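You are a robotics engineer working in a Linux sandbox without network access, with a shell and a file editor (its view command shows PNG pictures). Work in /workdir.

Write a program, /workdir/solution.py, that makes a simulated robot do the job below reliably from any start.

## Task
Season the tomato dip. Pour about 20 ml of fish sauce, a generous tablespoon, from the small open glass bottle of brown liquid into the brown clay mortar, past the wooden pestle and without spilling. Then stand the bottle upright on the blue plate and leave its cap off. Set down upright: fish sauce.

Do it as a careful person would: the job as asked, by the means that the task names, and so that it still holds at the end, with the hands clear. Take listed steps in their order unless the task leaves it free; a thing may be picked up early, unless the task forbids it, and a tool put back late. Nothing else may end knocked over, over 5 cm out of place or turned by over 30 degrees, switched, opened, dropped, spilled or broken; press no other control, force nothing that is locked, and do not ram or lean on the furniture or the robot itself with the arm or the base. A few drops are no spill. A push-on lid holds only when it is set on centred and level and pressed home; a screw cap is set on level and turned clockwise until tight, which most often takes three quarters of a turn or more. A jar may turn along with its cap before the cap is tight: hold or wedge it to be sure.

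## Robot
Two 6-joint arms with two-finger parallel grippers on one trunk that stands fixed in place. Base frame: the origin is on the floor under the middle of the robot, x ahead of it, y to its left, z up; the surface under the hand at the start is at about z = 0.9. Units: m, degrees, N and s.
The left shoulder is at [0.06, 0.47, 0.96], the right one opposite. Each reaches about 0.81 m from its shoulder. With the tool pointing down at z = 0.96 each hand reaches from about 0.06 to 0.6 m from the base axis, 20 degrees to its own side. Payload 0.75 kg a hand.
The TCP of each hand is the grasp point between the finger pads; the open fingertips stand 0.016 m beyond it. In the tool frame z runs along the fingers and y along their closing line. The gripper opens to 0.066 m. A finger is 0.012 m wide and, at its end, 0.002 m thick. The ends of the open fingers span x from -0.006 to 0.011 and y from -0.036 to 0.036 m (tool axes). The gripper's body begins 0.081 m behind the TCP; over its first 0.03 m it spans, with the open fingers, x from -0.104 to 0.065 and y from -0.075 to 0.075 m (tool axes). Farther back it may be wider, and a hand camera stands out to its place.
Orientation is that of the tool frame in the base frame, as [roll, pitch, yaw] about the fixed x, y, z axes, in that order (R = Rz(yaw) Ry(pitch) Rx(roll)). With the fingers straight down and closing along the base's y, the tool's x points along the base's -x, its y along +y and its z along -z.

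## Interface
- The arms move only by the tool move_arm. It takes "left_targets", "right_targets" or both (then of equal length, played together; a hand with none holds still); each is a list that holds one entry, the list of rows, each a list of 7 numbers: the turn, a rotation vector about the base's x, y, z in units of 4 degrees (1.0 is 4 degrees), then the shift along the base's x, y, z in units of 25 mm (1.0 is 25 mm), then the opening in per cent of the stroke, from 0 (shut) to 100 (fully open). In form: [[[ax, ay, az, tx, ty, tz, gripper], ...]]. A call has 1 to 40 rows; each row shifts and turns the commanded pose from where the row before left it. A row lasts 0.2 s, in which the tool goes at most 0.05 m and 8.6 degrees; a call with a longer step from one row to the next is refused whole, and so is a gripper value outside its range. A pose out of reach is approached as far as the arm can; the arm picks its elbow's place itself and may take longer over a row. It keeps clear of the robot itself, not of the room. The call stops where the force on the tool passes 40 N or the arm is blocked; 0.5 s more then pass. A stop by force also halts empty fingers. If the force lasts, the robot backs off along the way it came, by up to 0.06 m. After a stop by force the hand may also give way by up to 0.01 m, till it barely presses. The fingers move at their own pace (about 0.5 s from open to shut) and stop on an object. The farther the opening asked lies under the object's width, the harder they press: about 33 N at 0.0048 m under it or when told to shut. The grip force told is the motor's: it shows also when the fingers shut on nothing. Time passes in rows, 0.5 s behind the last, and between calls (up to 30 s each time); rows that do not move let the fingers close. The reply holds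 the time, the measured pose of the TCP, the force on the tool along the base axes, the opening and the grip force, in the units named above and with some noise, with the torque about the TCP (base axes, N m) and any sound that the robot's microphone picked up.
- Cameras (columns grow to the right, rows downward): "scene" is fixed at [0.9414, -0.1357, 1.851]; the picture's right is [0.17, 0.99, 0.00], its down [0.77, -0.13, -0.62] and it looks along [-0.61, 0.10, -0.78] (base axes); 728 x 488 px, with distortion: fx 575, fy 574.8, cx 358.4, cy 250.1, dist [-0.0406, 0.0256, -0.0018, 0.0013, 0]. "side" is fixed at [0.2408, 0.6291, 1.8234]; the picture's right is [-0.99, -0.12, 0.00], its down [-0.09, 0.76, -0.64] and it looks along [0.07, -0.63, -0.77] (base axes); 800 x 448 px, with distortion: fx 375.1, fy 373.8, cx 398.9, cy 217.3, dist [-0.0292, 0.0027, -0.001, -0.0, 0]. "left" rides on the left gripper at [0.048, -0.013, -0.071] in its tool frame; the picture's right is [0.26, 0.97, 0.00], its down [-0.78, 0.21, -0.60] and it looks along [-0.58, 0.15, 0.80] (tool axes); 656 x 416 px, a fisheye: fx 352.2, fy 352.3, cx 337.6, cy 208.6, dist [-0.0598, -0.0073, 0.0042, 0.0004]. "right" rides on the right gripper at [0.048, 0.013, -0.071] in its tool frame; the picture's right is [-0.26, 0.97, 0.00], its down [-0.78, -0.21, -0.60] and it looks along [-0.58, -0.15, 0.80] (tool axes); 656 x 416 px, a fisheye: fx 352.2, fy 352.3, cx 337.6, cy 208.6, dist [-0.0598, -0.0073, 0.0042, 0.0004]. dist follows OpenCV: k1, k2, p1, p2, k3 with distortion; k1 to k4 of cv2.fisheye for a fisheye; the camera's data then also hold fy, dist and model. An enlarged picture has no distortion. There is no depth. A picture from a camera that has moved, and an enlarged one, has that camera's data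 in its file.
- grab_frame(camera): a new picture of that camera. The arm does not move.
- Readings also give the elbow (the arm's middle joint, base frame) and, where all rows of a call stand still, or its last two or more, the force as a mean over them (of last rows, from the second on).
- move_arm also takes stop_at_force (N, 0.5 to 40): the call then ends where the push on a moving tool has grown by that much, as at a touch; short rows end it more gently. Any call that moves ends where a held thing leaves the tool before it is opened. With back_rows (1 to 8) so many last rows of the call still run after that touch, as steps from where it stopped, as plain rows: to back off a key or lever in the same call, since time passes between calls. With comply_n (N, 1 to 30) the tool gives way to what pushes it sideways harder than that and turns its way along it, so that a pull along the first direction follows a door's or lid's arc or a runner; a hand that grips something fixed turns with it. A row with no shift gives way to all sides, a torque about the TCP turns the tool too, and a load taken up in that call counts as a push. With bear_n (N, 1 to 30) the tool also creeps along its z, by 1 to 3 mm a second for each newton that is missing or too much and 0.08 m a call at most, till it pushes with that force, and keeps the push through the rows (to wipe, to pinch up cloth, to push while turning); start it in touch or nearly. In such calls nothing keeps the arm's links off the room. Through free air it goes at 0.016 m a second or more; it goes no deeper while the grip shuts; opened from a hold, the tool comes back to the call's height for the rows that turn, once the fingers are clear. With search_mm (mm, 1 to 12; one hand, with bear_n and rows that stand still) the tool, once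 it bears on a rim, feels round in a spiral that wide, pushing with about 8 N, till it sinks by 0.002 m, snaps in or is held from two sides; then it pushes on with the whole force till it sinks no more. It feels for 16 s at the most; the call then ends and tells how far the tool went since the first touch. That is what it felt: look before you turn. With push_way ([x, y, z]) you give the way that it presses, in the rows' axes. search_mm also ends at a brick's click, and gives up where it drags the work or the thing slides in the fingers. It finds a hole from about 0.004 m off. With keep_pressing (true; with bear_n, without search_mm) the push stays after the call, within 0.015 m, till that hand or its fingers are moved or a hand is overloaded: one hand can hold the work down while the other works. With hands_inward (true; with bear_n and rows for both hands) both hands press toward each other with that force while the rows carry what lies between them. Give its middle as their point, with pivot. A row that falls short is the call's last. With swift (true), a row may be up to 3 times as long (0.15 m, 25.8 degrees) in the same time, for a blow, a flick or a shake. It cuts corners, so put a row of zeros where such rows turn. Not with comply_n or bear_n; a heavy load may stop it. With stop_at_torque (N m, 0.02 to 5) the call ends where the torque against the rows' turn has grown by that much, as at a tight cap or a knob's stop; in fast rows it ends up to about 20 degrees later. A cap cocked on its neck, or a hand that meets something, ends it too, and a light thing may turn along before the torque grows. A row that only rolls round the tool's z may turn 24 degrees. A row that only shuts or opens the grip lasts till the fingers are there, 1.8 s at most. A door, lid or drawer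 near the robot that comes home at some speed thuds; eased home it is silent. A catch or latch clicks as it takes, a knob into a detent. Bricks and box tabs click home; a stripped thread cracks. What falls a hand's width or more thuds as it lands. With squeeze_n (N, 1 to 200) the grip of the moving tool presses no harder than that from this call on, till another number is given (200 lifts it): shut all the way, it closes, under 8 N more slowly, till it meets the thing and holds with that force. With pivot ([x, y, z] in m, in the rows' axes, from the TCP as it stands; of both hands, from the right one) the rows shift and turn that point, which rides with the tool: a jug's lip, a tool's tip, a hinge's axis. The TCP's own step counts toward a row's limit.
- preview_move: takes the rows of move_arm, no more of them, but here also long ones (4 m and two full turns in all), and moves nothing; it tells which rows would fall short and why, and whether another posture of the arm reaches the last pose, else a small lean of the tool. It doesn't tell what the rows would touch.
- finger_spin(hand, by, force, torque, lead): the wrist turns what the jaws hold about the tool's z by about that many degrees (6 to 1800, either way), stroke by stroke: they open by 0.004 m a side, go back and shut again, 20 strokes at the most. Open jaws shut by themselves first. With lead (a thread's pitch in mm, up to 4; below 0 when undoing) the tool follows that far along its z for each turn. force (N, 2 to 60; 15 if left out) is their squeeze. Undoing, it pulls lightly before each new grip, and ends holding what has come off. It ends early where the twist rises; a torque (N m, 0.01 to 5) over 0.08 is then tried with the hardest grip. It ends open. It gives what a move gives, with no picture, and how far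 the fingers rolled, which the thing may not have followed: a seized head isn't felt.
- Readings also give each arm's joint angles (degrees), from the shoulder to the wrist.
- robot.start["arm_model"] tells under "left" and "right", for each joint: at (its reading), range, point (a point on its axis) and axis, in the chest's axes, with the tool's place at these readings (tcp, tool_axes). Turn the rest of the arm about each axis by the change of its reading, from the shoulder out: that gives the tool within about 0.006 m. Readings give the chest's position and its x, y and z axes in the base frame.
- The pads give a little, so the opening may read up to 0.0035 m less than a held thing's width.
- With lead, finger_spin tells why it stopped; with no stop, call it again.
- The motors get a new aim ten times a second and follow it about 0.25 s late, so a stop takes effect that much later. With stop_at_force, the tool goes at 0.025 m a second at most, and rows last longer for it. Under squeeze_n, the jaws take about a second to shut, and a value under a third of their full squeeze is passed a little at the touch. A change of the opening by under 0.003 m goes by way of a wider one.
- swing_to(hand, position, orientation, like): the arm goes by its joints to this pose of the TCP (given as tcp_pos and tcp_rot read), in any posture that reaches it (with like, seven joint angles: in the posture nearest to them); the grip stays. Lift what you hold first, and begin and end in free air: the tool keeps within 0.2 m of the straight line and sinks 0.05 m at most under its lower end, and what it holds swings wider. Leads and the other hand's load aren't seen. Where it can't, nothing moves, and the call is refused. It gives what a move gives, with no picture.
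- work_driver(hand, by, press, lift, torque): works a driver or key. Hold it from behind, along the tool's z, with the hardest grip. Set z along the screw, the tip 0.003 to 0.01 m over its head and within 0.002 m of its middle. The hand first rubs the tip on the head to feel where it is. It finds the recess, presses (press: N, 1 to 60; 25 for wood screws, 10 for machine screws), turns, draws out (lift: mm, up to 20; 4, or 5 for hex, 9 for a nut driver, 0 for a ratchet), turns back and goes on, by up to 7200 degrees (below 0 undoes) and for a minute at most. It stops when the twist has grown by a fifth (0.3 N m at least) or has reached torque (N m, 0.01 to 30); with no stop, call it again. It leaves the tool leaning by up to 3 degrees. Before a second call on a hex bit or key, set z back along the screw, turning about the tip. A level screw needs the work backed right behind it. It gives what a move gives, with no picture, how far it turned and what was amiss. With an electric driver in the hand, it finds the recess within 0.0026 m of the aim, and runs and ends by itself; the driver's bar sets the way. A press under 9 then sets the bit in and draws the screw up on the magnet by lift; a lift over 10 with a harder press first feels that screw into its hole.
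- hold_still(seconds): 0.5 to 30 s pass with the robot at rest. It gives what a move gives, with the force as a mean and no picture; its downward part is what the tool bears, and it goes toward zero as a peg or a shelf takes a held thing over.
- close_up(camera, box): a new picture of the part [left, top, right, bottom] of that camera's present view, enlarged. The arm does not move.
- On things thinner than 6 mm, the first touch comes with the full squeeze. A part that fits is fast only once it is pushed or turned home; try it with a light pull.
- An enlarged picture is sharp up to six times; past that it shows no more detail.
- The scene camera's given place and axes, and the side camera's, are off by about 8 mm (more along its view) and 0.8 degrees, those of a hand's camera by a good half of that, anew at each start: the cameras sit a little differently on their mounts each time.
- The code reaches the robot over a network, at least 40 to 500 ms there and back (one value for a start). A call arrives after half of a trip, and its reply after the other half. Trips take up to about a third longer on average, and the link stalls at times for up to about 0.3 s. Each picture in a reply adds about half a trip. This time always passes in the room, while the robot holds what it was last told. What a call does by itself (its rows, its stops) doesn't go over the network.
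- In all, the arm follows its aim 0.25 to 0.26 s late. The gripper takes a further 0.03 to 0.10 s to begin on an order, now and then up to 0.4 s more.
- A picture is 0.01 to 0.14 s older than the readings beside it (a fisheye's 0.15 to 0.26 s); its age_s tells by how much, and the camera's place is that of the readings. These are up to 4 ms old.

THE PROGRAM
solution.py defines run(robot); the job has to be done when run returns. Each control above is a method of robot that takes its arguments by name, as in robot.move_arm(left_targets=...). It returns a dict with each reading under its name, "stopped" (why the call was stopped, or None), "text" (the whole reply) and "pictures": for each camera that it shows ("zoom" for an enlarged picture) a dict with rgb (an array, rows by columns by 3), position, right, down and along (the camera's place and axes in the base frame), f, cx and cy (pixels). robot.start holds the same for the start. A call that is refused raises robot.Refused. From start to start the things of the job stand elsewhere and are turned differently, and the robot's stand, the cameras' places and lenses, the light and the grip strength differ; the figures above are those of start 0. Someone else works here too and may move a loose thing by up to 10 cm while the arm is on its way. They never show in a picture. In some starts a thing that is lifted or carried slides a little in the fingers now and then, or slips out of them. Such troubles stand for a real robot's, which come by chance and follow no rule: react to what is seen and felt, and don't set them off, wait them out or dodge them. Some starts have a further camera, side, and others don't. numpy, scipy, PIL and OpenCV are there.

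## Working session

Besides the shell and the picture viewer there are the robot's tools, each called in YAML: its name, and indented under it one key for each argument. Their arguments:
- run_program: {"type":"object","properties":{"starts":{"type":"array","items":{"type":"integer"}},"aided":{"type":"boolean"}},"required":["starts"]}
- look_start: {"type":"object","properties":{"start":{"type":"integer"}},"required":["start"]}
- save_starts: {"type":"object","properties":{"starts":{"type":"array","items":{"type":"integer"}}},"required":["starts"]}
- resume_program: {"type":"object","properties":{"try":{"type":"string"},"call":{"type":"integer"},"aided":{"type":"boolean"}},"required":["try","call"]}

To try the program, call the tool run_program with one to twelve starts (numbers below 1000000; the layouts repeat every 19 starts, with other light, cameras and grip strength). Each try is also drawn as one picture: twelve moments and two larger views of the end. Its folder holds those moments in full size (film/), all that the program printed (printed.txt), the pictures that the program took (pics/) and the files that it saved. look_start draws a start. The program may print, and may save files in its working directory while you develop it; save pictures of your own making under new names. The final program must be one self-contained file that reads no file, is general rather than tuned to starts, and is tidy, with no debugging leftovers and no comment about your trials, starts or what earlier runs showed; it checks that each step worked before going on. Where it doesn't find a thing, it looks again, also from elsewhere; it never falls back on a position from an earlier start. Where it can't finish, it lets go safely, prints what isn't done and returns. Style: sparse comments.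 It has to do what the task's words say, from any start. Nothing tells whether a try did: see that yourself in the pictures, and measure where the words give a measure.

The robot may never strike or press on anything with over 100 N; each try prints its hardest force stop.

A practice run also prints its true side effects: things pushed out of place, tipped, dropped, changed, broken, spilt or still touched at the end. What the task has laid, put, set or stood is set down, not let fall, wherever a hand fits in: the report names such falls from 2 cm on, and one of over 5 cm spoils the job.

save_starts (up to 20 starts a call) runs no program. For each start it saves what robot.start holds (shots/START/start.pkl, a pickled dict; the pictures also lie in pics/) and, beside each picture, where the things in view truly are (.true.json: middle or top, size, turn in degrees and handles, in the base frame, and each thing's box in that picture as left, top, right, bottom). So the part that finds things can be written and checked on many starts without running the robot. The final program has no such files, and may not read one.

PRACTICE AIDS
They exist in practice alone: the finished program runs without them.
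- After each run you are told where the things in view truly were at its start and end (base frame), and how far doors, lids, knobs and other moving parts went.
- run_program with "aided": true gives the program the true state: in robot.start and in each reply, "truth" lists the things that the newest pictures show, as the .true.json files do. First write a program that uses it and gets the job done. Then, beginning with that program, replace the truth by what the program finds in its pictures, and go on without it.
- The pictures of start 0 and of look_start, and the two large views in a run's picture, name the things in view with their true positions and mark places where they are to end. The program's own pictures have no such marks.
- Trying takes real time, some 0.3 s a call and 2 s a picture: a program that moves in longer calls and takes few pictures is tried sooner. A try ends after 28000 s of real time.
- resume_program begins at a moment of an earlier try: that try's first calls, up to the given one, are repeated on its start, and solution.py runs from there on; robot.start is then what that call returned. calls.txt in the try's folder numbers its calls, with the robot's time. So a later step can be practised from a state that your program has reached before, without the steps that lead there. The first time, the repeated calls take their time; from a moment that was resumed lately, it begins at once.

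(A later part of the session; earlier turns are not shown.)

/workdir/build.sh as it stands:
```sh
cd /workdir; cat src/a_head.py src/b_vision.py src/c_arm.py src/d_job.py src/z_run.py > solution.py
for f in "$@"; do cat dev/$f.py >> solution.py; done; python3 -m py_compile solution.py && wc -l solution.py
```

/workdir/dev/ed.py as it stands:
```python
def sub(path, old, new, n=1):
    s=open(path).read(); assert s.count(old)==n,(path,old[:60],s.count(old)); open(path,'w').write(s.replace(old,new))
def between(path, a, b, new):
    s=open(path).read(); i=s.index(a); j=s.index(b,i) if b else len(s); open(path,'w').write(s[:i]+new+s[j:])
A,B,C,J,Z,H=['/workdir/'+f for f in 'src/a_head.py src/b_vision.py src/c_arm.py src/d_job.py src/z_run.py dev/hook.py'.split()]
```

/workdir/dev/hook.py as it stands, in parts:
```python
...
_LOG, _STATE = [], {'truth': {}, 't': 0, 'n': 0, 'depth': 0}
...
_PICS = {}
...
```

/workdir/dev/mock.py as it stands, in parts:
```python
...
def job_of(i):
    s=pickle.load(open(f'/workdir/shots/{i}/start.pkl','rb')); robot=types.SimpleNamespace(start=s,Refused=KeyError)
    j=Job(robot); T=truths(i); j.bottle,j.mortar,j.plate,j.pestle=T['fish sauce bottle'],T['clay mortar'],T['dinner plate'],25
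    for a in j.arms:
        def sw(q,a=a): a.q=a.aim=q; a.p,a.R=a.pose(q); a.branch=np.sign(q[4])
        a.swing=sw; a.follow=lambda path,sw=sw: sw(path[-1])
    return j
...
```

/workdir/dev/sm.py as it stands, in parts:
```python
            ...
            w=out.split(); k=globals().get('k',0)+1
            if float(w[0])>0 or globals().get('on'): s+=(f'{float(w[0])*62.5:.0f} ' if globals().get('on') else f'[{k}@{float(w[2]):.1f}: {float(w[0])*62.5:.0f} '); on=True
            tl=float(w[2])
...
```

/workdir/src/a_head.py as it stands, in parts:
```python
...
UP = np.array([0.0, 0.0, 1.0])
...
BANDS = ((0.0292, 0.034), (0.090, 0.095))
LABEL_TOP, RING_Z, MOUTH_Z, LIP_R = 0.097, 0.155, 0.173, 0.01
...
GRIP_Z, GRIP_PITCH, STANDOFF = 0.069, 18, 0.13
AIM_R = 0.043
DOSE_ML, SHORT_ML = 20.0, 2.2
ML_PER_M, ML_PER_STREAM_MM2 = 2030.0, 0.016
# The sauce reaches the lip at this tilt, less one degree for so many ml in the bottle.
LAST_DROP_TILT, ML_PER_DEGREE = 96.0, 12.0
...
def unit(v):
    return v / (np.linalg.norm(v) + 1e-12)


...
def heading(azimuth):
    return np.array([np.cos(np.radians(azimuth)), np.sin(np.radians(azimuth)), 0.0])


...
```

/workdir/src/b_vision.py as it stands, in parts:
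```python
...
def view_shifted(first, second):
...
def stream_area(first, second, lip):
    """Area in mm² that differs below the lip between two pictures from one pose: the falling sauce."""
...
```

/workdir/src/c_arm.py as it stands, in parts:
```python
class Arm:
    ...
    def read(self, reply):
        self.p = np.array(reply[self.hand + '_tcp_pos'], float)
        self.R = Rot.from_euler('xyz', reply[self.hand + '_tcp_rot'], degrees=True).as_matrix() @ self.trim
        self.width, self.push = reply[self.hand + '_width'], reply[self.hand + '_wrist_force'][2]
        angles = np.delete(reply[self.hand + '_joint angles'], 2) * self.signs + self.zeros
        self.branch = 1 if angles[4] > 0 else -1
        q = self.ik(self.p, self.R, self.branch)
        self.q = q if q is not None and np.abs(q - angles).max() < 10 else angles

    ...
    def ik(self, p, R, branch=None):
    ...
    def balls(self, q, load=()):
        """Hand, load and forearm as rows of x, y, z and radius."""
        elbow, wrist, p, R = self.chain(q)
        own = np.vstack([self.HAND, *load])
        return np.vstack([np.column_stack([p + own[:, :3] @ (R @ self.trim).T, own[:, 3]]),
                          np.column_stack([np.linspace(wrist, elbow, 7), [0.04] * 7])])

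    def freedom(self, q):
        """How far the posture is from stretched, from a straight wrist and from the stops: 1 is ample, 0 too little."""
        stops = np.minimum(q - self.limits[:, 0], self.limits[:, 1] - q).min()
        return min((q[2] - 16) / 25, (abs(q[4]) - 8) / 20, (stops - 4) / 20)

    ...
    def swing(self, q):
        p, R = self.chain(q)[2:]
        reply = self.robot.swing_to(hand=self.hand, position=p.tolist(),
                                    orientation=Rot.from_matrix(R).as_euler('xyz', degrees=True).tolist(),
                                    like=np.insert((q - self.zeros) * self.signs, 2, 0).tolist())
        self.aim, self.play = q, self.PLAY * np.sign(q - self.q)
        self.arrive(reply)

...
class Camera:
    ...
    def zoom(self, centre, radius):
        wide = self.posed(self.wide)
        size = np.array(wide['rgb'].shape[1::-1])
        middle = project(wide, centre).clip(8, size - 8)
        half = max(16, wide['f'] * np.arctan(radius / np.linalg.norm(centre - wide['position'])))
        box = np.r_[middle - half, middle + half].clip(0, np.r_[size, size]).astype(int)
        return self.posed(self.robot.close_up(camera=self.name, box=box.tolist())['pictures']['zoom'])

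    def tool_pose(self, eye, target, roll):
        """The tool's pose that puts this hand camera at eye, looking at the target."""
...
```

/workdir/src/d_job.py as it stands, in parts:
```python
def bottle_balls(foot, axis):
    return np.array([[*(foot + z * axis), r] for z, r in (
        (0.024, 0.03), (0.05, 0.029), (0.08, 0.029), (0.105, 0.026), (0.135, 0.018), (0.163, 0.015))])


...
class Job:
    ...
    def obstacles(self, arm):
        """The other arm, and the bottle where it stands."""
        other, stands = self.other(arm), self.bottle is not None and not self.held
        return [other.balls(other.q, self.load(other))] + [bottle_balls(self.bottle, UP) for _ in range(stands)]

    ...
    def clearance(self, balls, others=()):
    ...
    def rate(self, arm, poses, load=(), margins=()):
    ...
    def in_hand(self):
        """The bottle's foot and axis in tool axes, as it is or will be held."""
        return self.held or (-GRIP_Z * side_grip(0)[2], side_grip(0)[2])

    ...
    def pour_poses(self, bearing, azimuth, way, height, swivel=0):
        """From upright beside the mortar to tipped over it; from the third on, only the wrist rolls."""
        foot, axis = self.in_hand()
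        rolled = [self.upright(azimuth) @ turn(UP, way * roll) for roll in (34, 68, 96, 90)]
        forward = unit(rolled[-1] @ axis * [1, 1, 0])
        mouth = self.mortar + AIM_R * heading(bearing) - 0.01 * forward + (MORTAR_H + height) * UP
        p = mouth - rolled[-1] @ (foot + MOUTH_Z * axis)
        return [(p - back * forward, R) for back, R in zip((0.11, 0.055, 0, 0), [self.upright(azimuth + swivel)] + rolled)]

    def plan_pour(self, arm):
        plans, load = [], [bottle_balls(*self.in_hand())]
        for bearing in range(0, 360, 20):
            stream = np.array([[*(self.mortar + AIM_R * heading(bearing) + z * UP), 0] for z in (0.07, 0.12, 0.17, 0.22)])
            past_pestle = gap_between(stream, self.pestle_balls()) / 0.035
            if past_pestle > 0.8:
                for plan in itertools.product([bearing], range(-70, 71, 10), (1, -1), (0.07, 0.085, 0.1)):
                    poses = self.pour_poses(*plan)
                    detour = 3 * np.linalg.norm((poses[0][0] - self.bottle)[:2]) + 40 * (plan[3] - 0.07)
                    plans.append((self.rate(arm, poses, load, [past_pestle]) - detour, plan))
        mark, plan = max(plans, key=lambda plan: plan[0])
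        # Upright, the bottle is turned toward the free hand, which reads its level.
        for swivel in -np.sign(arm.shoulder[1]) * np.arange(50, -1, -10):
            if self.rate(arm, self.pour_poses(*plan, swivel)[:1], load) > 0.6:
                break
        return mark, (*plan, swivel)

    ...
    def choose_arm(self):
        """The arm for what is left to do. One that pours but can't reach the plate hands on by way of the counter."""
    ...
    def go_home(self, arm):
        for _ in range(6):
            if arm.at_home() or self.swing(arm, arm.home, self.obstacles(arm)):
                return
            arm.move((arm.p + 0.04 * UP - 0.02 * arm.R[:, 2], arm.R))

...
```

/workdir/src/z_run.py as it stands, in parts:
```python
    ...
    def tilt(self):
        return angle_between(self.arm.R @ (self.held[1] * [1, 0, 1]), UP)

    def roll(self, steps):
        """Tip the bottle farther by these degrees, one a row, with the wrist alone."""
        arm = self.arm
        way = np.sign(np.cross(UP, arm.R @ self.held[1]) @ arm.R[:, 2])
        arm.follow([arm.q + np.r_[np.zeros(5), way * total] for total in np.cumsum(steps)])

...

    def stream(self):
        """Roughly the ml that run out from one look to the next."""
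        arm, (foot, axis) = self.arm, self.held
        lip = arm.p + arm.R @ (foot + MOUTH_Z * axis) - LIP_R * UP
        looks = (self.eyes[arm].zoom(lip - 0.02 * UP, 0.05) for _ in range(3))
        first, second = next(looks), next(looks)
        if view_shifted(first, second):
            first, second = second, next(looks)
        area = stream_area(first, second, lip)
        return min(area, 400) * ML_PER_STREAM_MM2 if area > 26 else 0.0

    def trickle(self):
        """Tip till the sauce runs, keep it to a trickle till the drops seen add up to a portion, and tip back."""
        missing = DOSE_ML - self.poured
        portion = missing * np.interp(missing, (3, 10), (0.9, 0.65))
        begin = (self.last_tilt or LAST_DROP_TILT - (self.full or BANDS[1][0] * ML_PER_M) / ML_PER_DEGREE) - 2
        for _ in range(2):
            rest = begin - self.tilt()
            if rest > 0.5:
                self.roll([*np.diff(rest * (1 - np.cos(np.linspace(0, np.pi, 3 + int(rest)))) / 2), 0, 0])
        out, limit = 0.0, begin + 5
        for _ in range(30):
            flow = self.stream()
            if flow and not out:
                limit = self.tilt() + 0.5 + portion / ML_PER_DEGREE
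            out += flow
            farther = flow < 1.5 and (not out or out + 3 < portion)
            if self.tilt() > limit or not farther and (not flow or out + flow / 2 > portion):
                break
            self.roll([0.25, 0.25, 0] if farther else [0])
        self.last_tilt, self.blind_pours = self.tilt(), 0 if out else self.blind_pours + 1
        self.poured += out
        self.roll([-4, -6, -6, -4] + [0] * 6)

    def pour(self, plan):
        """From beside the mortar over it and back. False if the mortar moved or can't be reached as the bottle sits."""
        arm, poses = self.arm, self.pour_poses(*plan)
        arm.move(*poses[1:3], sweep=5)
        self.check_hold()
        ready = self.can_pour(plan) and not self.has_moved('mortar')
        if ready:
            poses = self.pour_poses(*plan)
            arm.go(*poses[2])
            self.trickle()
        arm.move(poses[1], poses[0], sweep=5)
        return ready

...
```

```bash
cd /workdir && cp -r src old/src_018 && python3 - <<'E'
exec(open('/workdir/dev/ed.py').read())
sub(A,"AIM_R = 0.043\n","AIM_R, AIM_TURNS, POUR_HEIGHTS = 0.052, (80, -65), (0.05, 0.065, 0.08, 0.1)\n")
sub(A,"ML_PER_M, ML_PER_STREAM_MM2 = 2030.0, 0.016","ML_PER_M, FLOW_PER_STREAM_MM2, SLOW_FLOW = 2030.0, 0.0085, 0.7")
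between(J,"    def plan_pour(self, arm):","        mark, plan = max(plans, key=lambda plan: plan[0])\n        # Upright",'''    def plan_pour(self, arm):
        """The stream is to land on the bare wall beside the pestle, not on the pieces heaped behind its foot."""
        plans, load = [], [bottle_balls(*self.in_hand())]
        for plan in itertools.product(self.pestle + np.array(AIM_TURNS), range(-70, 71, 10), (1, -1), POUR_HEIGHTS):
            poses = self.pour_poses(*plan)
            detour = 3 * np.linalg.norm((poses[0][0] - self.bottle)[:2]) + 20 * (plan[3] - POUR_HEIGHTS[0])
            plans.append((self.rate(arm, poses, load) - detour, plan))
''')
sub(J,"mouth = self.mortar + AIM_R * heading(bearing) - 0.01 * forward","mouth = self.mortar + AIM_R * heading(bearing) - 0.005 * forward")
sub(C,"        self.width, self.push = reply[self.hand + '_width'], reply[self.hand + '_wrist_force'][2]\n",
      "        self.width, self.push = reply[self.hand + '_width'], reply[self.hand + '_wrist_force'][2]\n        self.time = reply['time_s']\n")
between(Z,"    def stream(self):","    def pour(self, plan):",'''    def stream(self):
        """Roughly the ml a second that run out."""
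        arm, eye, (foot, axis) = self.arm, self.eyes[self.arm], self.held
        lip = arm.p + arm.R @ (foot + MOUTH_Z * axis) - LIP_R * UP
        looks = (eye.zoom(lip - 0.02 * UP, 0.05) for _ in range(3))
        first, second = next(looks), next(looks)
        if view_shifted(first, second):
            first, second = second, next(looks)
        area = stream_area(first, second, lip)
        # With the camera on the low side of the hand, a finger hides part of the fall.
        seen = 0.6 if arm.R[2, 1] * eye.place[1] < 0 else 1.0
        return min(area, 220) * FLOW_PER_STREAM_MM2 / seen if area > 26 else 0.0

    def trickle(self):
        """Tip till the sauce runs, keep it to a trickle till the drops seen add up to a portion, and tip back."""
        arm, missing = self.arm, DOSE_ML - self.poured
        portion = missing * np.interp(missing, (3, 12), (0.9, 0.58))
        begin = (self.last_tilt or LAST_DROP_TILT - (self.full or BANDS[1][0] * ML_PER_M) / ML_PER_DEGREE) - 2
        for _ in range(2):
            rest = begin - self.tilt()
            if rest > 0.5:
                self.roll([*np.diff(rest * (1 - np.cos(np.linspace(0, np.pi, 3 + int(rest)))) / 2), 0, 0])
        out, limit, looked = 0.0, begin + 5, arm.time - 2
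        for _ in range(30):
            flow = self.stream()
            if flow and not out:
                limit = self.tilt() + 0.5 + portion / ML_PER_DEGREE
            gained, looked = flow * (arm.time - looked), arm.time
            out += gained
            farther = flow < SLOW_FLOW and (not out or out + 3 < portion)
            if self.tilt() > limit or not farther and (not flow or out + gained / 2 > portion):
                break
            self.roll([0.25, 0.25, 0] if farther else [0])
        self.last_tilt, self.blind_pours = self.tilt(), 0 if out else self.blind_pours + 1
        self.poured += out
        self.roll([-4, -6, -6, -4] + [0] * 6)

''')
E
python3 - <<'E'
import pickle
s=pickle.load(open('/workdir/shots/0/start.pkl','rb')); print('time_s' in s, s.get('time_s'))
E
cat > dev/mock4.py <<'E'
__name__='x'; exec(open('/workdir/dev/mock.py').read())
for i in range(19):
  for pe in (10,25):
    j=job_of(i); j.pestle=pe; a=j.choose_arm(); m,pl=j.plan_pour(a); P=j.pour_poses(*pl); load=[bottle_balls(*j.in_hand())]
    print(i,pe,a.hand,a.work_branch,f'{m:.2f}',np.array(pl),'low' if P[2][1][2,1]*j.eyes[a].place[1]<0 else 'high','clear',np.array([j.clearance(a.balls(a.ik(*p),load)) for p in P])*1e3,'free',np.array([a.freedom(a.ik(*p)) for p in P]))
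E
python3 dev/mock4.py
```

```text
True 0.0
0 10 right -1 0.52 [90.   20.    1.    0.07 20.  ] high clear [76.22 53.51 24.04 32.12] free [0.47 1.52 1.26 1.26]
0 25 right -1 0.66 [105.    20.     1.     0.07  20.  ] high clear [78.13 56.63 28.89 31.96] free [0.51 1.58 1.33 1.33]
1 10 right -1 0.55 [90.   20.    1.    0.05 20.  ] high clear [65.63 45.58 15.05 18.16] free [0.65 1.49 1.24 1.24]
1 25 right -1 0.68 [105.    20.     1.     0.05  20.  ] high clear [67.77 49.08 21.27 17.94] free [0.62 1.55 1.28 1.28]
2 10 right -1 0.63 [90.   10.    1.    0.07 30.  ] high clear [70.69 55.8  27.44 32.08] free [0.4  1.86 1.83 1.83]
2 25 right -1 0.73 [105.    10.     1.     0.07  30.  ] high clear [70.59 57.65 30.5  31.51] free [0.4  1.97 1.89 1.89]
3 10 right -1 0.64 [90.   10.    1.    0.07 30.  ] high clear [70.69 55.8  27.44 32.08] free [0.4  1.86 1.83 1.83]
3 25 right -1 0.77 [105.    20.     1.     0.07  20.  ] high clear [78.13 56.63 28.89 31.96] free [0.51 1.58 1.33 1.33]
4 10 right -1 0.59 [90.   20.    1.    0.05 20.  ] high clear [65.63 45.58 15.05 18.16] free [0.65 1.49 1.24 1.24]
4 25 right -1 0.70 [105.    20.     1.     0.05  20.  ] high clear [67.77 49.08 21.27 17.94] free [0.63 1.55 1.28 1.28]
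5 10 right -1 0.43 [90.   20.    1.    0.05 20.  ] high clear [65.63 45.58 15.05 18.16] free [0.64 1.5  1.24 1.24]
5 25 right -1 0.58 [105.    20.     1.     0.05  20.  ] high clear [67.77 49.08 21.27 17.94] free [0.62 1.55 1.28 1.28]
6 10 left 1 0.91 [ 90.    10.     1.     0.08 -30.  ] low clear [136.1   65.47  37.42  46.47] free [0.39 2.39 1.9  1.9 ]
6 25 left 1 1.00 [105.    10.     1.     0.08 -30.  ] low clear [133.34  67.12  40.04  46.01] free [0.47 2.46 1.97 1.97]
7 10 left 1 0.88 [ 90.    10.     1.     0.08 -30.  ] low clear [136.1   65.47  37.42  46.47] free [0.39 2.39 1.9  1.9 ]
7 25 left 1 0.95 [105.    10.     1.     0.08 -30.  ] low clear [133.34  67.12  40.04  46.01] free [0.47 2.46 1.97 1.97]
8 10 left 1 0.86 [ 90.    10.     1.     0.08 -30.  ] low clear [136.1   65.47  37.42  46.47] free [0.39 2.39 1.9  1.9 ]
8 25 left 1 0.95 [105.    10.     1.     0.08 -30.  ] low clear [133.34  67.12  40.04  46.01] free [0.47 2.46 1.97 1.97]
9 10 right -1 0.64 [90.   10.    1.    0.07 30.  ] high clear [70.69 55.8  27.44 32.08] free [0.39 1.86 1.83 1.83]
9 25 right -1 0.75 [105.    10.     1.     0.07  30.  ] high clear [70.59 57.65 30.5  31.51] free [0.4  1.97 1.89 1.89]
10 10 left 1 0.89 [ 90.    10.     1.     0.08 -30.  ] low clear [136.1   65.47  37.42  46.47] free [0.39 2.39 1.9  1.9 ]
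10 25 left 1 0.97 [105.    10.     1.     0.08 -30.  ] low clear [133.34  67.12  40.04  46.01] free [0.47 2.46 1.97 1.97]
11 10 right -1 0.62 [90.   10.    1.    0.07 30.  ] high clear [70.69 55.8  27.44 32.08] free [0.4  1.86 1.83 1.83]
11 25 right -1 0.72 [105.    10.     1.     0.07  30.  ] high clear [70.59 57.65 30.5  31.51] free [0.4  1.97 1.89 1.89]
12 10 right -1 0.63 [90.   10.    1.    0.07 20.  ] high clear [77.67 55.8  27.44 32.08] free [0.61 1.61 1.36 1.36]
12 25 right -1 0.72 [105.    10.     1.     0.07  20.  ] high clear [78.47 57.65 30.5  31.51] free [0.61 1.65 1.41 1.41]
13 10 right -1 0.57 [90.   10.    1.    0.08 20.  ] high clear [89.16 65.47 37.42 46.47] free [0.78 1.85 1.63 1.63]
13 25 right -1 0.68 [105.    10.     1.     0.08  20.  ] high clear [89.88 67.12 40.04 46.01] free [0.82 1.91 1.69 1.69]
14 10 right -1 0.78 [90.   10.    1.    0.08 20.  ] high clear [89.16 65.47 37.42 46.47] free [0.78 1.85 1.62 1.62]
14 25 right -1 0.87 [105.    10.     1.     0.08  20.  ] high clear [89.88 67.12 40.04 46.01] free [0.82 1.91 1.69 1.69]
15 10 right -1 0.70 [90.   10.    1.    0.07 30.  ] high clear [70.69 55.8  27.44 32.08] free [0.4  1.86 1.83 1.83]
15 25 right -1 0.80 [105.    10.     1.     0.07  30.  ] high clear [70.59 57.65 30.5  31.51] free [0.4  1.97 1.89 1.89]
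16 10 right -1 0.64 [90.   10.    1.    0.07 30.  ] high clear [70.69 55.8  27.44 32.08] free [0.4  1.86 1.83 1.83]
16 25 right -1 0.74 [105.    10.     1.     0.07  30.  ] high clear [70.59 57.65 30.5  31.51] free [0.4  1.97 1.89 1.89]
17 10 right -1 0.46 [90.   20.    1.    0.05 10.  ] high clear [76.67 45.58 15.05 18.16] free [0.9  1.27 1.   1.  ]
17 25 right -1 0.60 [105.    20.     1.     0.05  10.  ] high clear [79.8  49.08 21.27 17.94] free [0.93 1.31 1.05 1.05]
18 10 right -1 0.50 [90.   20.    1.    0.05 10.  ] high clear [76.67 45.58 15.05 18.16] free [0.9  1.27 0.99 0.99]
18 25 right -1 0.63 [105.    20.     1.     0.05  10.  ] high clear [79.8  49.08 21.27 17.94] free [0.93 1.31 1.05 1.05]
```

```bash
cd /workdir && python3 - <<'E'
exec(open('/workdir/dev/ed.py').read())
sub(A,"(0.05, 0.065, 0.08, 0.1)","(0.06, 0.075, 0.09, 0.105)")
sub(J,"20 * (plan[3] - POUR_HEIGHTS[0])","40 * (plan[3] - POUR_HEIGHTS[0])")
E
python3 dev/mock4.py | awk '$2==10' | cut -c1-110
cat > dev/peekhook.py <<'E'


_init, _JOBS, _run2 = Job.__init__, [], _run
def _init2(self, robot):
    _init(self, robot); _JOBS.append(self)
Job.__init__ = _init2


def _run(robot):
    _run2(robot)
    j, seen = _JOBS[0], {}
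    a, target = j.arms[1], j.mortar + .03 * UP
    for b in (150, 215, 280):
        opts = []
        for slope, d, roll, br in itertools.product((4, 3), (.32, .36), range(0, 360, 20), (1, -1)):
            q = a.ik(*j.eyes[a].tool_pose(target + d * unit(heading(b) + slope * UP), target, roll), br)
            if q is not None and a.freedom(q) > .3 and j.clearance(a.balls(q), j.obstacles(a)) > .035:
                opts.append((min(a.freedom(q), 1) - np.abs(q - a.q).max() / 200, q))
        for _, q in sorted(opts, key=lambda o: -o[0])[:6]:
            if j.swing(a, q, j.obstacles(a)):
                r = robot.close_up(camera='right', box=[250, 120, 426, 296])
                _PICS[_STATE['n']] = {}
                m = np.array([*_STATE['truth']['clay mortar']['centre'][:2], .9])
                for t in r['truth']:
                    if 'size' in t and max(t['size']) < .06:
                        seen[t['name'], tuple(t['size'])] = [round(x * 1e3) for x in t['centre'] - m] + [t['yaw'], t['tilt']]
                break
    pickle.dump(seen, open('seen.pkl', 'wb'))
    j.go_home(a)
E
cat > dev/cmp2.py <<'E'
import pickle,glob,sys,numpy as np
S0=pickle.load(open('/workdir/runs/022_start105/seen.pkl','rb'))
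for f in sorted(sum([glob.glob(f'/workdir/runs/{a}*/seen.pkl') for a in sys.argv[1:]],[])):
    T=pickle.load(open(f,'rb')); ks=[k for k in S0 if k in T and k[1]!=(0.01,0.011,0.005)]
    d=np.array([np.linalg.norm(np.subtract(S0[k],T[k])[:3]) for k in ks]); r=np.array([max(abs((T[k][3]-S0[k][3]+180)%360-180),abs(T[k][4]-S0[k][4])) for k in ks])
    print(f.split('/')[-2],len(ks),'moved mean %.1f max %.0f'%(d.mean(),d.max()),'turned>30:',(r>30).sum())
E
python3 dev/cmp2.py 021 023; sed -i 's/float(w\[0\])\*62.5:.0f/float(w[0]):.1f/g' dev/sm.py; sh build.sh hook peekhook
```

```text
0 10 right -1 0.73 [90.   10.    1.    0.06 20.  ] high clear [74.06 52.98 24.77 27.36] free [0.96 1.89 1.82 1
1 10 right -1 0.68 [90.   20.    1.    0.06 20.  ] high clear [72.56 50.6  21.14 27.4 ] free [0.72 1.43 1.26 1
2 10 right -1 0.84 [90.   10.    1.    0.06 20.  ] high clear [74.06 52.98 24.77 27.36] free [0.97 1.89 1.82 1
3 10 right -1 0.85 [90.   10.    1.    0.06 20.  ] high clear [74.06 52.98 24.77 27.36] free [0.97 1.89 1.82 1
4 10 right -1 0.72 [90.   20.    1.    0.06 20.  ] high clear [72.56 50.6  21.14 27.4 ] free [0.72 1.43 1.26 1
5 10 right -1 0.56 [90.   20.    1.    0.06 20.  ] high clear [72.56 50.6  21.14 27.4 ] free [0.72 1.43 1.26 1
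6 10 left 1 0.99 [ 90.    10.     1.     0.06 -20.  ] low clear [122.8   52.98  24.77  27.36] free [1.08 2.51 
7 10 left 1 0.98 [ 90.     0.     1.     0.06 -10.  ] low clear [112.83  54.5   27.34  27.01] free [0.95 1.98 
8 10 left 1 0.94 [ 90.    10.     1.     0.06 -20.  ] low clear [122.8   52.98  24.77  27.36] free [1.08 2.51 
9 10 right -1 0.85 [90.   10.    1.    0.06 20.  ] high clear [74.06 52.98 24.77 27.36] free [0.96 1.89 1.82 1
10 10 left 1 0.97 [ 90.     0.     1.     0.06 -10.  ] low clear [112.83  54.5   27.34  27.01] free [0.95 1.98
11 10 right -1 0.82 [90.   10.    1.    0.06 20.  ] high clear [74.06 52.98 24.77 27.36] free [0.97 1.89 1.82 
12 10 right -1 0.83 [90.   10.    1.    0.06 20.  ] high clear [74.06 52.98 24.77 27.36] free [0.58 1.6  1.35 
13 10 right -1 0.75 [90.   10.    1.    0.06 20.  ] high clear [74.06 52.98 24.77 27.36] free [0.7  1.8  1.59 
14 10 right -1 0.96 [90.   10.    1.    0.06 20.  ] high clear [74.06 52.98 24.77 27.36] free [0.7  1.8  1.59 
15 10 right -1 0.90 [90.   10.    1.    0.06 20.  ] high clear [74.06 52.98 24.77 27.36] free [0.97 1.89 1.82 
16 10 right -1 0.85 [90.   10.    1.    0.06 20.  ] high clear [74.06 52.98 24.77 27.36] free [0.97 1.89 1.82 
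17 10 right -1 0.67 [90.   20.    1.    0.06 10.  ] high clear [82.86 50.6  21.14 27.4 ] free [0.95 1.3  1.02 
18 10 right -1 0.71 [90.   20.    1.    0.06 10.  ] high clear [82.86 50.6  21.14 27.4 ] free [0.95 1.3  1.02 
021_start105 19 moved mean 8.7 max 32 turned>30: 10
023_start109 20 moved mean 12.5 max 37 turned>30: 12
1227 solution.py
```

run_program:
  starts: [105,109,107,101,103,100]
  aided: true

```text
start 105: the program ran to its end; ended at 312 s after 247 calls; force stops 0; side effects: none; picture: runs/028_start105/film.png
truly, at the start (base frame, m): fish sauce bottle middle [0.468, 0.118, 0.986], turned -58.0 degrees; clay mortar middle [0.47, -0.05, 0.981], turned -90.0 degrees; dinner plate middle [0.363, 0.332, 0.912], turned -9.0 degrees; kitchen scale tare button middle [0.584, 0.51, 0.919], slid to -0.0 (shut 0.0, open 0.002)
truly, at the end (base frame, m): fish sauce bottle middle [0.367, 0.331, 0.993], turned -22.0 degrees; clay mortar middle [0.47, -0.05, 0.981], turned -90.0 degrees; dinner plate middle [0.363, 0.332, 0.912], turned -9.0 degrees; kitchen scale tare button middle [0.584, 0.51, 0.919], slid to -0.0 (shut 0.0, open 0.002); tongs middle [0.686, 0.435, 0.915], turned 2.0 degrees
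truly, parts that move: kitchen scale tare button slides from 0 (shut) to 2 (open) mm: -0 at the start, -0 to -0 on the way, -0 at the end
Poured 21.5 ml; the bottle stands on the plate.
END 247 312.2 cpu 11.573795916

start 109: the program ran to its end; ended at 399 s after 268 calls; force stops 0; side effects: none; picture: runs/028_start109/film.png
truly, at the start (base frame, m): fish sauce bottle middle [0.473, -0.122, 0.986], turned 100.0 degrees; clay mortar middle [0.47, -0.3, 0.981], turned -90.0 degrees; dinner plate middle [0.41, 0.07, 0.912], turned -90.0 degrees; spring onion slice middle [0.428, -0.32, 0.946], turned -126.0 degrees; spring onion slice middle [0.451, -0.32, 0.951], turned 153.0 degrees; roasted shallot piece middle [0.455, -0.325, 0.937], turned -6.0 degrees; roasted shallot piece middle [0.463, -0.338, 0.933], turned -101.0 degrees; roasted chilli middle [0.451, -0.31, 0.932], turned -61.0 degrees; spring onion slice middle [0.481, -0.333, 0.937], turned -93.0 degrees; wooden pestle middle [0.529, -0.273, 1.058], turned -168.0 degrees; roasted shallot piece middle [0.476, -0.333, 0.931], turned -16.0 degrees; spring onion slice middle [0.478, -0.322, 0.938], turned -105.0 degrees; roasted shallot piece middle [0.448, -0.268, 0.944], turned 56.0 degrees; roasted shallot piece middle [0.496, -0.326, 0.935], turned -5.0 degrees; kitchen scale tare button middle [0.584, 0.26, 0.919], slid to -0.0 (shut 0.0, open 0.002); top drawer middle [0.497, -0.5, 0.779], slid to 0.0 (shut 0.0, open 0.475)
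truly, at the end (base frame, m): fish sauce bottle middle [0.415, 0.069, 0.993], turned 138.0 degrees; clay mortar middle [0.47, -0.3, 0.981], turned -90.0 degrees; dinner plate middle [0.41, 0.07, 0.912], turned -90.0 degrees; spring onion slice middle [0.43, -0.321, 0.945], turned -130.0 degrees; roasted shallot piece middle [0.441, -0.334, 0.939], turned -48.0 degrees; spring onion slice middle [0.452, -0.321, 0.95], turned 150.0 degrees; roasted chilli middle [0.432, -0.317, 0.938], turned -51.0 degrees; spring onion slice middle [0.435, -0.305, 0.944], turned -127.0 degrees; spring onion slice middle [0.442, -0.313, 0.942], turned -146.0 degrees; roasted garlic clove middle [0.425, -0.299, 0.942], turned -112.0 degrees; roasted shallot piece middle [0.423, -0.283, 0.951], turned -103.0 degrees; roasted shallot piece middle [0.456, -0.325, 0.936], turned -5.0 degrees; roasted shallot piece middle [0.463, -0.337, 0.932], turned -101.0 degrees; roasted chilli middle [0.445, -0.319, 0.931], turned -34.0 degrees; spring onion slice middle [0.435, -0.287, 0.948], turned 178.0 degrees; roasted shallot piece middle [0.437, -0.304, 0.934], turned -33.0 degrees
truly, parts that move: kitchen scale tare button slides from 0 (shut) to 2 (open) mm: -0 at the start, -0 to -0 on the way, -0 at the end; top drawer slides from 0 (shut) to 475 (open) mm: 0 at the start, 0 to 0 on the way, 0 at the end
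Trouble: the bottle slid in the fingers.
Poured 24.0 ml; the bottle stands on the plate.
END 268 398.7 cpu 14.170219146

start 107: the program ran to its end; ended at 453 s after 281 calls; force stops 0; side effects: none; picture: runs/028_start107/film.png
truly, at the start (base frame, m): fish sauce bottle middle [0.479, -0.13, 0.986], turned -9.0 degrees; clay mortar middle [0.52, -0.3, 0.981], turned -90.0 degrees; dinner plate middle [0.43, 0.092, 0.912], turned -3.0 degrees; spring onion slice middle [0.478, -0.32, 0.946], turned -126.0 degrees; roasted chilli middle [0.481, -0.317, 0.939], turned -50.0 degrees; roasted garlic clove middle [0.474, -0.299, 0.944], turned -108.0 degrees; roasted shallot piece middle [0.473, -0.282, 0.953], turned -108.0 degrees; spring onion slice middle [0.486, -0.286, 0.948], turned -168.0 degrees; roasted shallot piece middle [0.485, -0.267, 0.951], turned 48.0 degrees; wooden pestle middle [0.579, -0.273, 1.058], turned -168.0 degrees; roasted shallot piece middle [0.498, -0.268, 0.944], turned 56.0 degrees; roasted shallot piece middle [0.546, -0.326, 0.935], turned -5.0 degrees
truly, at the end (base frame, m): fish sauce bottle middle [0.434, 0.1, 0.993], turned 23.0 degrees; clay mortar middle [0.52, -0.3, 0.981], turned -90.0 degrees; dinner plate middle [0.43, 0.092, 0.912], turned -3.0 degrees; spring onion slice middle [0.48, -0.321, 0.945], turned -130.0 degrees; roasted shallot piece middle [0.491, -0.334, 0.939], turned -49.0 degrees; roasted chilli middle [0.482, -0.317, 0.939], turned -50.0 degrees; spring onion slice middle [0.502, -0.321, 0.95], turned 149.0 degrees; roasted garlic clove middle [0.475, -0.299, 0.942], turned -112.0 degrees; spring onion slice middle [0.491, -0.313, 0.943], turned -144.0 degrees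; spring onion slice middle [0.482, -0.299, 0.945], turned -125.0 degrees; roasted shallot piece middle [0.473, -0.283, 0.951], turned -103.0 degrees; roasted chilli middle [0.495, -0.319, 0.931], turned -34.0 degrees; spring onion slice middle [0.485, -0.287, 0.948], turned 178.0 degrees; roasted shallot piece middle [0.506, -0.325, 0.936], turned -5.0 degrees; roasted shallot piece middle [0.486, -0.304, 0.934], turned -33.0 degrees; roasted shallot piece middle [0.513, -0.337, 0.932], turned -100.0 degrees
truly, parts that move: top drawer slides from 0 (shut) to 475 (open) mm: 0 at the start, 0 to 0 on the way, 0 at the end; kitchen scale tare button slides from 0 (shut) to 2 (open) mm: -0 at the start, -0 to -0 on the way, -0 at the end
Trouble: the bottle slid in the fingers.
Poured 22.5 ml; the bottle stands on the plate.
END 281 453.0 cpu 15.236722877

start 101: the program ran to its end; ended at 223 s after 217 calls; force stops 0; side effects: none; picture: runs/028_start101/film.png
truly, at the start (base frame, m): fish sauce bottle middle [0.46, 0.129, 0.986], turned 72.0 degrees; clay mortar middle [0.47, -0.05, 0.981], turned -90.0 degrees; dinner plate middle [0.41, 0.32, 0.912], turned -90.0 degrees; kitchen scale tare button middle [0.584, 0.51, 0.919], slid to -0.0 (shut 0.0, open 0.002)
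truly, at the end (base frame, m): fish sauce bottle middle [0.423, 0.32, 0.993], turned 97.0 degrees; clay mortar middle [0.47, -0.05, 0.981], turned -90.0 degrees; dinner plate middle [0.41, 0.32, 0.912], turned -90.0 degrees; kitchen scale tare button middle [0.584, 0.51, 0.919], slid to -0.0 (shut 0.0, open 0.002); tongs middle [0.686, 0.435, 0.915], turned 2.0 degrees; kitchen scale middle [0.67, 0.565, 0.909], turned -90.0 degrees
truly, parts that move: kitchen scale tare button slides from 0 (shut) to 2 (open) mm: -0 at the start, -0 to -0 on the way, -0 at the end; top drawer slides from 0 (shut) to 475 (open) mm: 0 at the start, 0 to 0 on the way, 0 at the end
The level does not show; going by the drops seen.
The level does not show; going by the drops seen.
The level does not show; going by the drops seen.
The level does not show; going by the drops seen.
Poured 19.6 ml; the bottle stands on the plate.
END 217 222.6 cpu 10.716324137

start 103: the program ran to its end; ended at 348 s after 333 calls; force stops 0; side effects: none; picture: runs/028_start103/film.png
truly, at the start (base frame, m): fish sauce bottle middle [0.436, 0.123, 0.986], turned 170.0 degrees; clay mortar middle [0.47, -0.05, 0.981], turned -90.0 degrees; dinner plate middle [0.41, 0.32, 0.912], turned -90.0 degrees; kitchen scale tare button middle [0.584, 0.51, 0.919], slid to -0.0 (shut 0.0, open 0.002); tongs middle [0.686, 0.435, 0.915], turned 2.0 degrees
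truly, at the end (base frame, m): fish sauce bottle middle [0.406, 0.32, 0.993], turned -161.0 degrees; clay mortar middle [0.47, -0.05, 0.981], turned -90.0 degrees; dinner plate middle [0.41, 0.32, 0.912], turned -90.0 degrees; kitchen scale tare button middle [0.584, 0.51, 0.919], slid to -0.0 (shut 0.0, open 0.002); tongs middle [0.686, 0.435, 0.915], turned 2.0 degrees; kitchen scale middle [0.67, 0.565, 0.909], turned -90.0 degrees
truly, parts that move: kitchen scale tare button slides from 0 (shut) to 2 (open) mm: -0 at the start, -0 to -0 on the way, -0 at the end
The level does not show; going by the drops seen.
Trouble: the bottle slid in the fingers.
Poured 18.7 ml; the bottle stands on the plate.
END 333 348.1 cpu 16.921976526

start 100: the program ran to its end; ended at 278 s after 261 calls; force stops 0; side effects: none; picture: runs/028_start100/film.png
truly, at the start (base frame, m): fish sauce bottle middle [0.456, -0.039, 0.986], turned 22.0 degrees; clay mortar middle [0.52, -0.2, 0.981], turned -90.0 degrees; dinner plate middle [0.432, 0.224, 0.912], turned -174.0 degrees; wooden pestle middle [0.579, -0.173, 1.058], turned -168.0 degrees; kitchen scale tare button middle [0.634, 0.36, 0.919], slid to -0.0 (shut 0.0, open 0.002)
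truly, at the end (base frame, m): fish sauce bottle middle [0.412, 0.181, 0.993], turned 58.0 degrees; clay mortar middle [0.52, -0.2, 0.981], turned -90.0 degrees; dinner plate middle [0.432, 0.224, 0.912], turned -174.0 degrees; spring onion slice middle [0.48, -0.221, 0.944], turned -128.0 degrees; roasted shallot piece middle [0.494, -0.234, 0.936], turned -44.0 degrees; roasted chilli middle [0.483, -0.217, 0.938], turned -48.0 degrees; spring onion slice middle [0.504, -0.219, 0.949], turned 174.0 degrees; spring onion slice middle [0.483, -0.204, 0.944], turned -129.0 degrees; spring onion slice middle [0.494, -0.213, 0.941], turned -148.0 degrees; roasted garlic clove middle [0.475, -0.2, 0.942], turned -112.0 degrees; roasted shallot piece middle [0.507, -0.224, 0.936], turned 0.0 degrees; roasted chilli middle [0.495, -0.219, 0.93], turned -30.0 degrees; roasted shallot piece middle [0.514, -0.232, 0.929], turned -99.0 degrees; roasted shallot piece middle [0.487, -0.204, 0.934], turned -35.0 degrees; roasted shallot piece middle [0.532, -0.238, 0.932], turned 10.0 degrees; roasted shallot piece middle [0.475, -0.183, 0.948], turned -113.0 degrees
truly, parts that move: kitchen scale tare button slides from 0 (shut) to 2 (open) mm: -0 at the start, -0 to -0 on the way, -0 at the end; top drawer slides from 0 (shut) to 475 (open) mm: 0 at the start, 0 to 0 on the way, 0 at the end
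Poured 20.3 ml; the bottle stands on the plate.
END 261 278.2 cpu 12.664506127
```

```bash
cd /workdir; python3 dev/sm.py 028; python3 dev/cmp2.py 028
```

```text
028_start100: right again#16 hold#35(69/-1/1) hold#45(71/-4/1) =0.0 [7@85.1: 0.2 1.1 0.7 1.7 1.6 0.7 0.0 @86.0] est9.7 hold#99(73/-4/1) =9.7 [6@86.5: 1.1 0.6 0.7 1.2 @86.8] est15.7 =17.7 [6@86.7: 0.4 0.0 @86.8] est18.3 hold#178(74/-7/1) =17.7 [8@87.5: 0.5 1.4 @87.5] est20.5 hold#220(75/-9/2) =20.3 hold#231(79/-11/4) low2 
028_start101: left again#18 hold#42(67/0/1)  «The level does not show; going by the drops seen.»=0.0 ~[13@84.0: 0.9 1.3 0.9 0.0 0.0 0.5 2.3 3.1 @85.0] est14.0  «The level does not show; going by the drops seen.»=14.0 [7@85.5: 2.2 @85.5] est17.5 hold#157(73/1/2)  «The level does not show; going by the drops seen.»=17.5 [4@84.7: 1.2 @84.7] est19.6 hold#183(79/1/4)!  «The level does not show; going by the drops seen.»=19.6 low-4 
028_start103: left hold#28(71/0/0) hold#35(150/-6/2)!  «The level does not show; going by the drops seen.»=0.0  «Trouble: the bottle slid in the fingers.»low-0 left hold#86(70/0/1) =0.0 ~[12@86.8: 1.1 1.5 1.9 1.2 0.6 0.9 1.2 @86.7] est11.1 =8.3 [7@87.2: 0.6 3.0 @87.8] est14.0 =13.0 [5@87.2: 1.5 0.0 @87.2] est15.4 =13.0 [6@87.5: 0.5 1.7 2.3 @88.0] est19.2 =17.1 hold#276(70/-3/0) [5@88.2: 1.4 @88.2] est19.2 hold#298(72/-4/1) =18.7 low-3 
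028_start105: left again#18 hold#37(88/-2/1)! low-1 hold#80(70/0/1) =0.0 hold#93(72/-6/2) [8@85.1: 1.3 0.7 0.9 0.0 0.0 2.0 @86.0] est10.5 =10.4 hold#144(74/-10/4) [2@84.3: 1.0 0.4 0.8 1.0 @84.6] est17.0 hold#166(78/-11/6) =13.8 [9@85.0: 1.4 1.6 @85.1] est19.9 =21.5 hold#218(80/-12/8)! low-4 
028_start107: right again#17 hold#39(70/-1/2) hold#46(71/-3/1) =0.0 [5@84.5: 0.7 1.5 1.0 0.6 @85.1] est10.9 hold#83(73/-4/1) =5.3 [7@86.0: 1.9 1.9 @86.0] est16.1 hold#122(85/-5/2)! =14.2  «Trouble: the bottle slid in the fingers.»MOVED#127 hold#131(86/-7/2)! low-0 right hold#176(69/-1/1) hold#182(72/-7/2) =13.8 [5@86.0: 1.2 @86.0] est17.8 =16.4 hold#218(74/-10/6) [5@85.4: 0.8 @85.4] est18.9 hold#243(78/-12/8) =22.5 hold#251(80/-14/10)! low-6 
028_start109: right hold#35(69/-1/0) =0.0 hold#47(74/-6/0) [5@84.2: 0.5 1.9 0.6 0.0 0.8 0.3 0.0 @85.6] est11.2 =15.0 hold#94(80/-6/0)! [7@86.4: 1.0 0.0 @86.5] est17.7 hold#125(83/-6/3)! =16.0  «Trouble: the bottle slid in the fingers.»hold#137(85/-6/3)! low0 right hold#190(68/0/0) =16.0 [7@87.0: 1.9 @87.0] est21.2 hold#233(69/-3/1) =24.0 low-3 
028_start100 19 moved mean 3.8 max 10 turned>30: 0
028_start101 18 moved mean 1.7 max 7 turned>30: 0
028_start103 17 moved mean 2.3 max 13 turned>30: 1
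028_start105 17 moved mean 1.7 max 8 turned>30: 0
028_start107 18 moved mean 1.6 max 6 turned>30: 0
028_start109 18 moved mean 2.0 max 12 turned>30: 1
```

```bash
cd /workdir && for r in 028_start100 028_start101 028_start105 028_start107; do echo $r; grep -E "locate  -> None bottle|sight" runs/$r/trace.txt | head -4 | cut -c1-200; done; for r in 028_start107 018_start107 018_start108; do echo $r; grep -B2 -E "has_moved.*True" runs/$r/trace.txt | cut -c1-170;  done
```

```text
028_start100
[  6   0.0] locate  -> None bottle [ 0.4598 -0.0438  0.9002] TRUE [0.456, -0.039, 0.986] tilt 0 z [0.9, 1.073]
[  9   8.2] locate  -> None bottle [ 0.4598 -0.0438  0.9002] TRUE [0.456, -0.039, 0.986] tilt 0 z [0.9, 1.073]
[ 13  13.7] sight  -> ([ 0.4534 -0.0716  0.8771] [ 0.0553 -0.0003  0.9985]) [0.6111 0.8056 0.6786] tcp [ 0.3358 -0.0435  1.0074] TRUE [0.456, -0.039, 0.986] tilt 0 z [0.9, 1.073]
[ 19  17.4] sight  -> ([ 0.4649 -0.0721  0.887 ] [-0.0065 -0.0144  0.9999]) [0.8056 0.9722 0.6786] tcp [ 0.3375 -0.0835  0.994 ] TRUE [0.456, -0.039, 0.986] tilt 0 z [0.9, 1.073]
028_start101
[  6   0.0] locate  -> None bottle [0.4743 0.1116 0.9002] TRUE [0.46, 0.129, 0.986] tilt 0 z [0.9, 1.073]
[  9   5.8] locate  -> None bottle [0.4737 0.1129 0.9001] TRUE [0.46, 0.129, 0.986] tilt 0 z [0.9, 1.073]
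[ 15  13.4] sight  -> ([0.4642 0.1479 0.8894] [0.0242 0.0232 0.9994]) [0.4722 0.5833 0.6429] tcp [0.355  0.1467 1.0099] TRUE [0.46, 0.129, 0.986] tilt 0 z [0.9, 1.073]
[ 22  18.5] sight  -> ([0.4647 0.1521 0.8899] [ 0.0037 -0.0068  1.    ]) [0.6111 0.6944 0.6071] tcp [0.3425 0.1499 1.0011] TRUE [0.46, 0.129, 0.986] tilt 0 z [0.9, 1.073]
028_start105
[  6   0.0] locate  -> None bottle [0.458  0.0961 0.9001] TRUE [0.468, 0.118, 0.986] tilt 0 z [0.9, 1.073]
[  9   7.0] locate  -> None bottle [0.4579 0.0962 0.9001] TRUE [0.468, 0.118, 0.986] tilt 0 z [0.9, 1.073]
[ 15  15.8] sight  -> ([0.4699 0.1199 0.8986] [-0.0165  0.0079  0.9998]) [0.5833 0.5556 0.6071] tcp [0.3402 0.1385 1.0074] TRUE [0.468, 0.118, 0.986] tilt 0 z [0.9, 1.073]
[ 21  20.2] sight  -> ([0.4674 0.1208 0.8969] [ 0.0102 -0.0023  0.9999]) [0.6111 0.8333 0.6071] tcp [0.3527 0.1636 1.0063] TRUE [0.468, 0.118, 0.986] tilt 0 z [0.9, 1.073]
028_start107
[  6   0.0] locate  -> None bottle [ 0.4858 -0.1512  0.9002] TRUE [0.479, -0.13, 0.986] tilt 0 z [0.9, 1.073]
[  9  11.0] locate  -> None bottle [ 0.4858 -0.1511  0.9002] TRUE [0.479, -0.13, 0.986] tilt 0 z [0.9, 1.073]
[ 14  18.6] sight  -> ([ 0.4788 -0.1117  0.9114] [-0.0433  0.0621  0.9971]) [0.0556 0.5278 0.4286] tcp [ 0.3626 -0.1393  1.0089] TRUE [0.479, -0.13, 0.986] tilt 0 z [0.9, 1.073]
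[ 23  30.4] sight  -> ([ 0.4782 -0.1064  0.9092] [-0.019  -0.0021  0.9998]) [0.5556 0.7222 0.7143] tcp [ 0.3518 -0.0936  1.0207] TRUE [0.479, -0.13, 0.986] tilt 0 z [0.9, 1.073]
028_start107
[127 181.4] find_plate  -> ([0.427  0.109  0.9083] 0.7227963) 
[127 181.4] locate  -> None plate [0.427  0.109  0.9083] TRUE [0.43, 0.092, 0.912] tilt 0 z [0.9, 0.925]
[127 181.4] has_moved ( plate) -> True 
018_start107
[ 63  86.5] find_plate  -> ([0.426  0.109  0.9081] 0.7621369) 
[ 63  86.5] locate  -> None plate [0.426  0.109  0.9081]
[ 63  86.5] has_moved ( plate) -> True 
018_start108
[173 169.0] find_plate  -> ([0.36   0.098  0.9011] 0.9090715) 
[173 169.0] locate  -> None plate [0.36   0.098  0.9011]
[173 169.0] has_moved ( plate) -> True 
```

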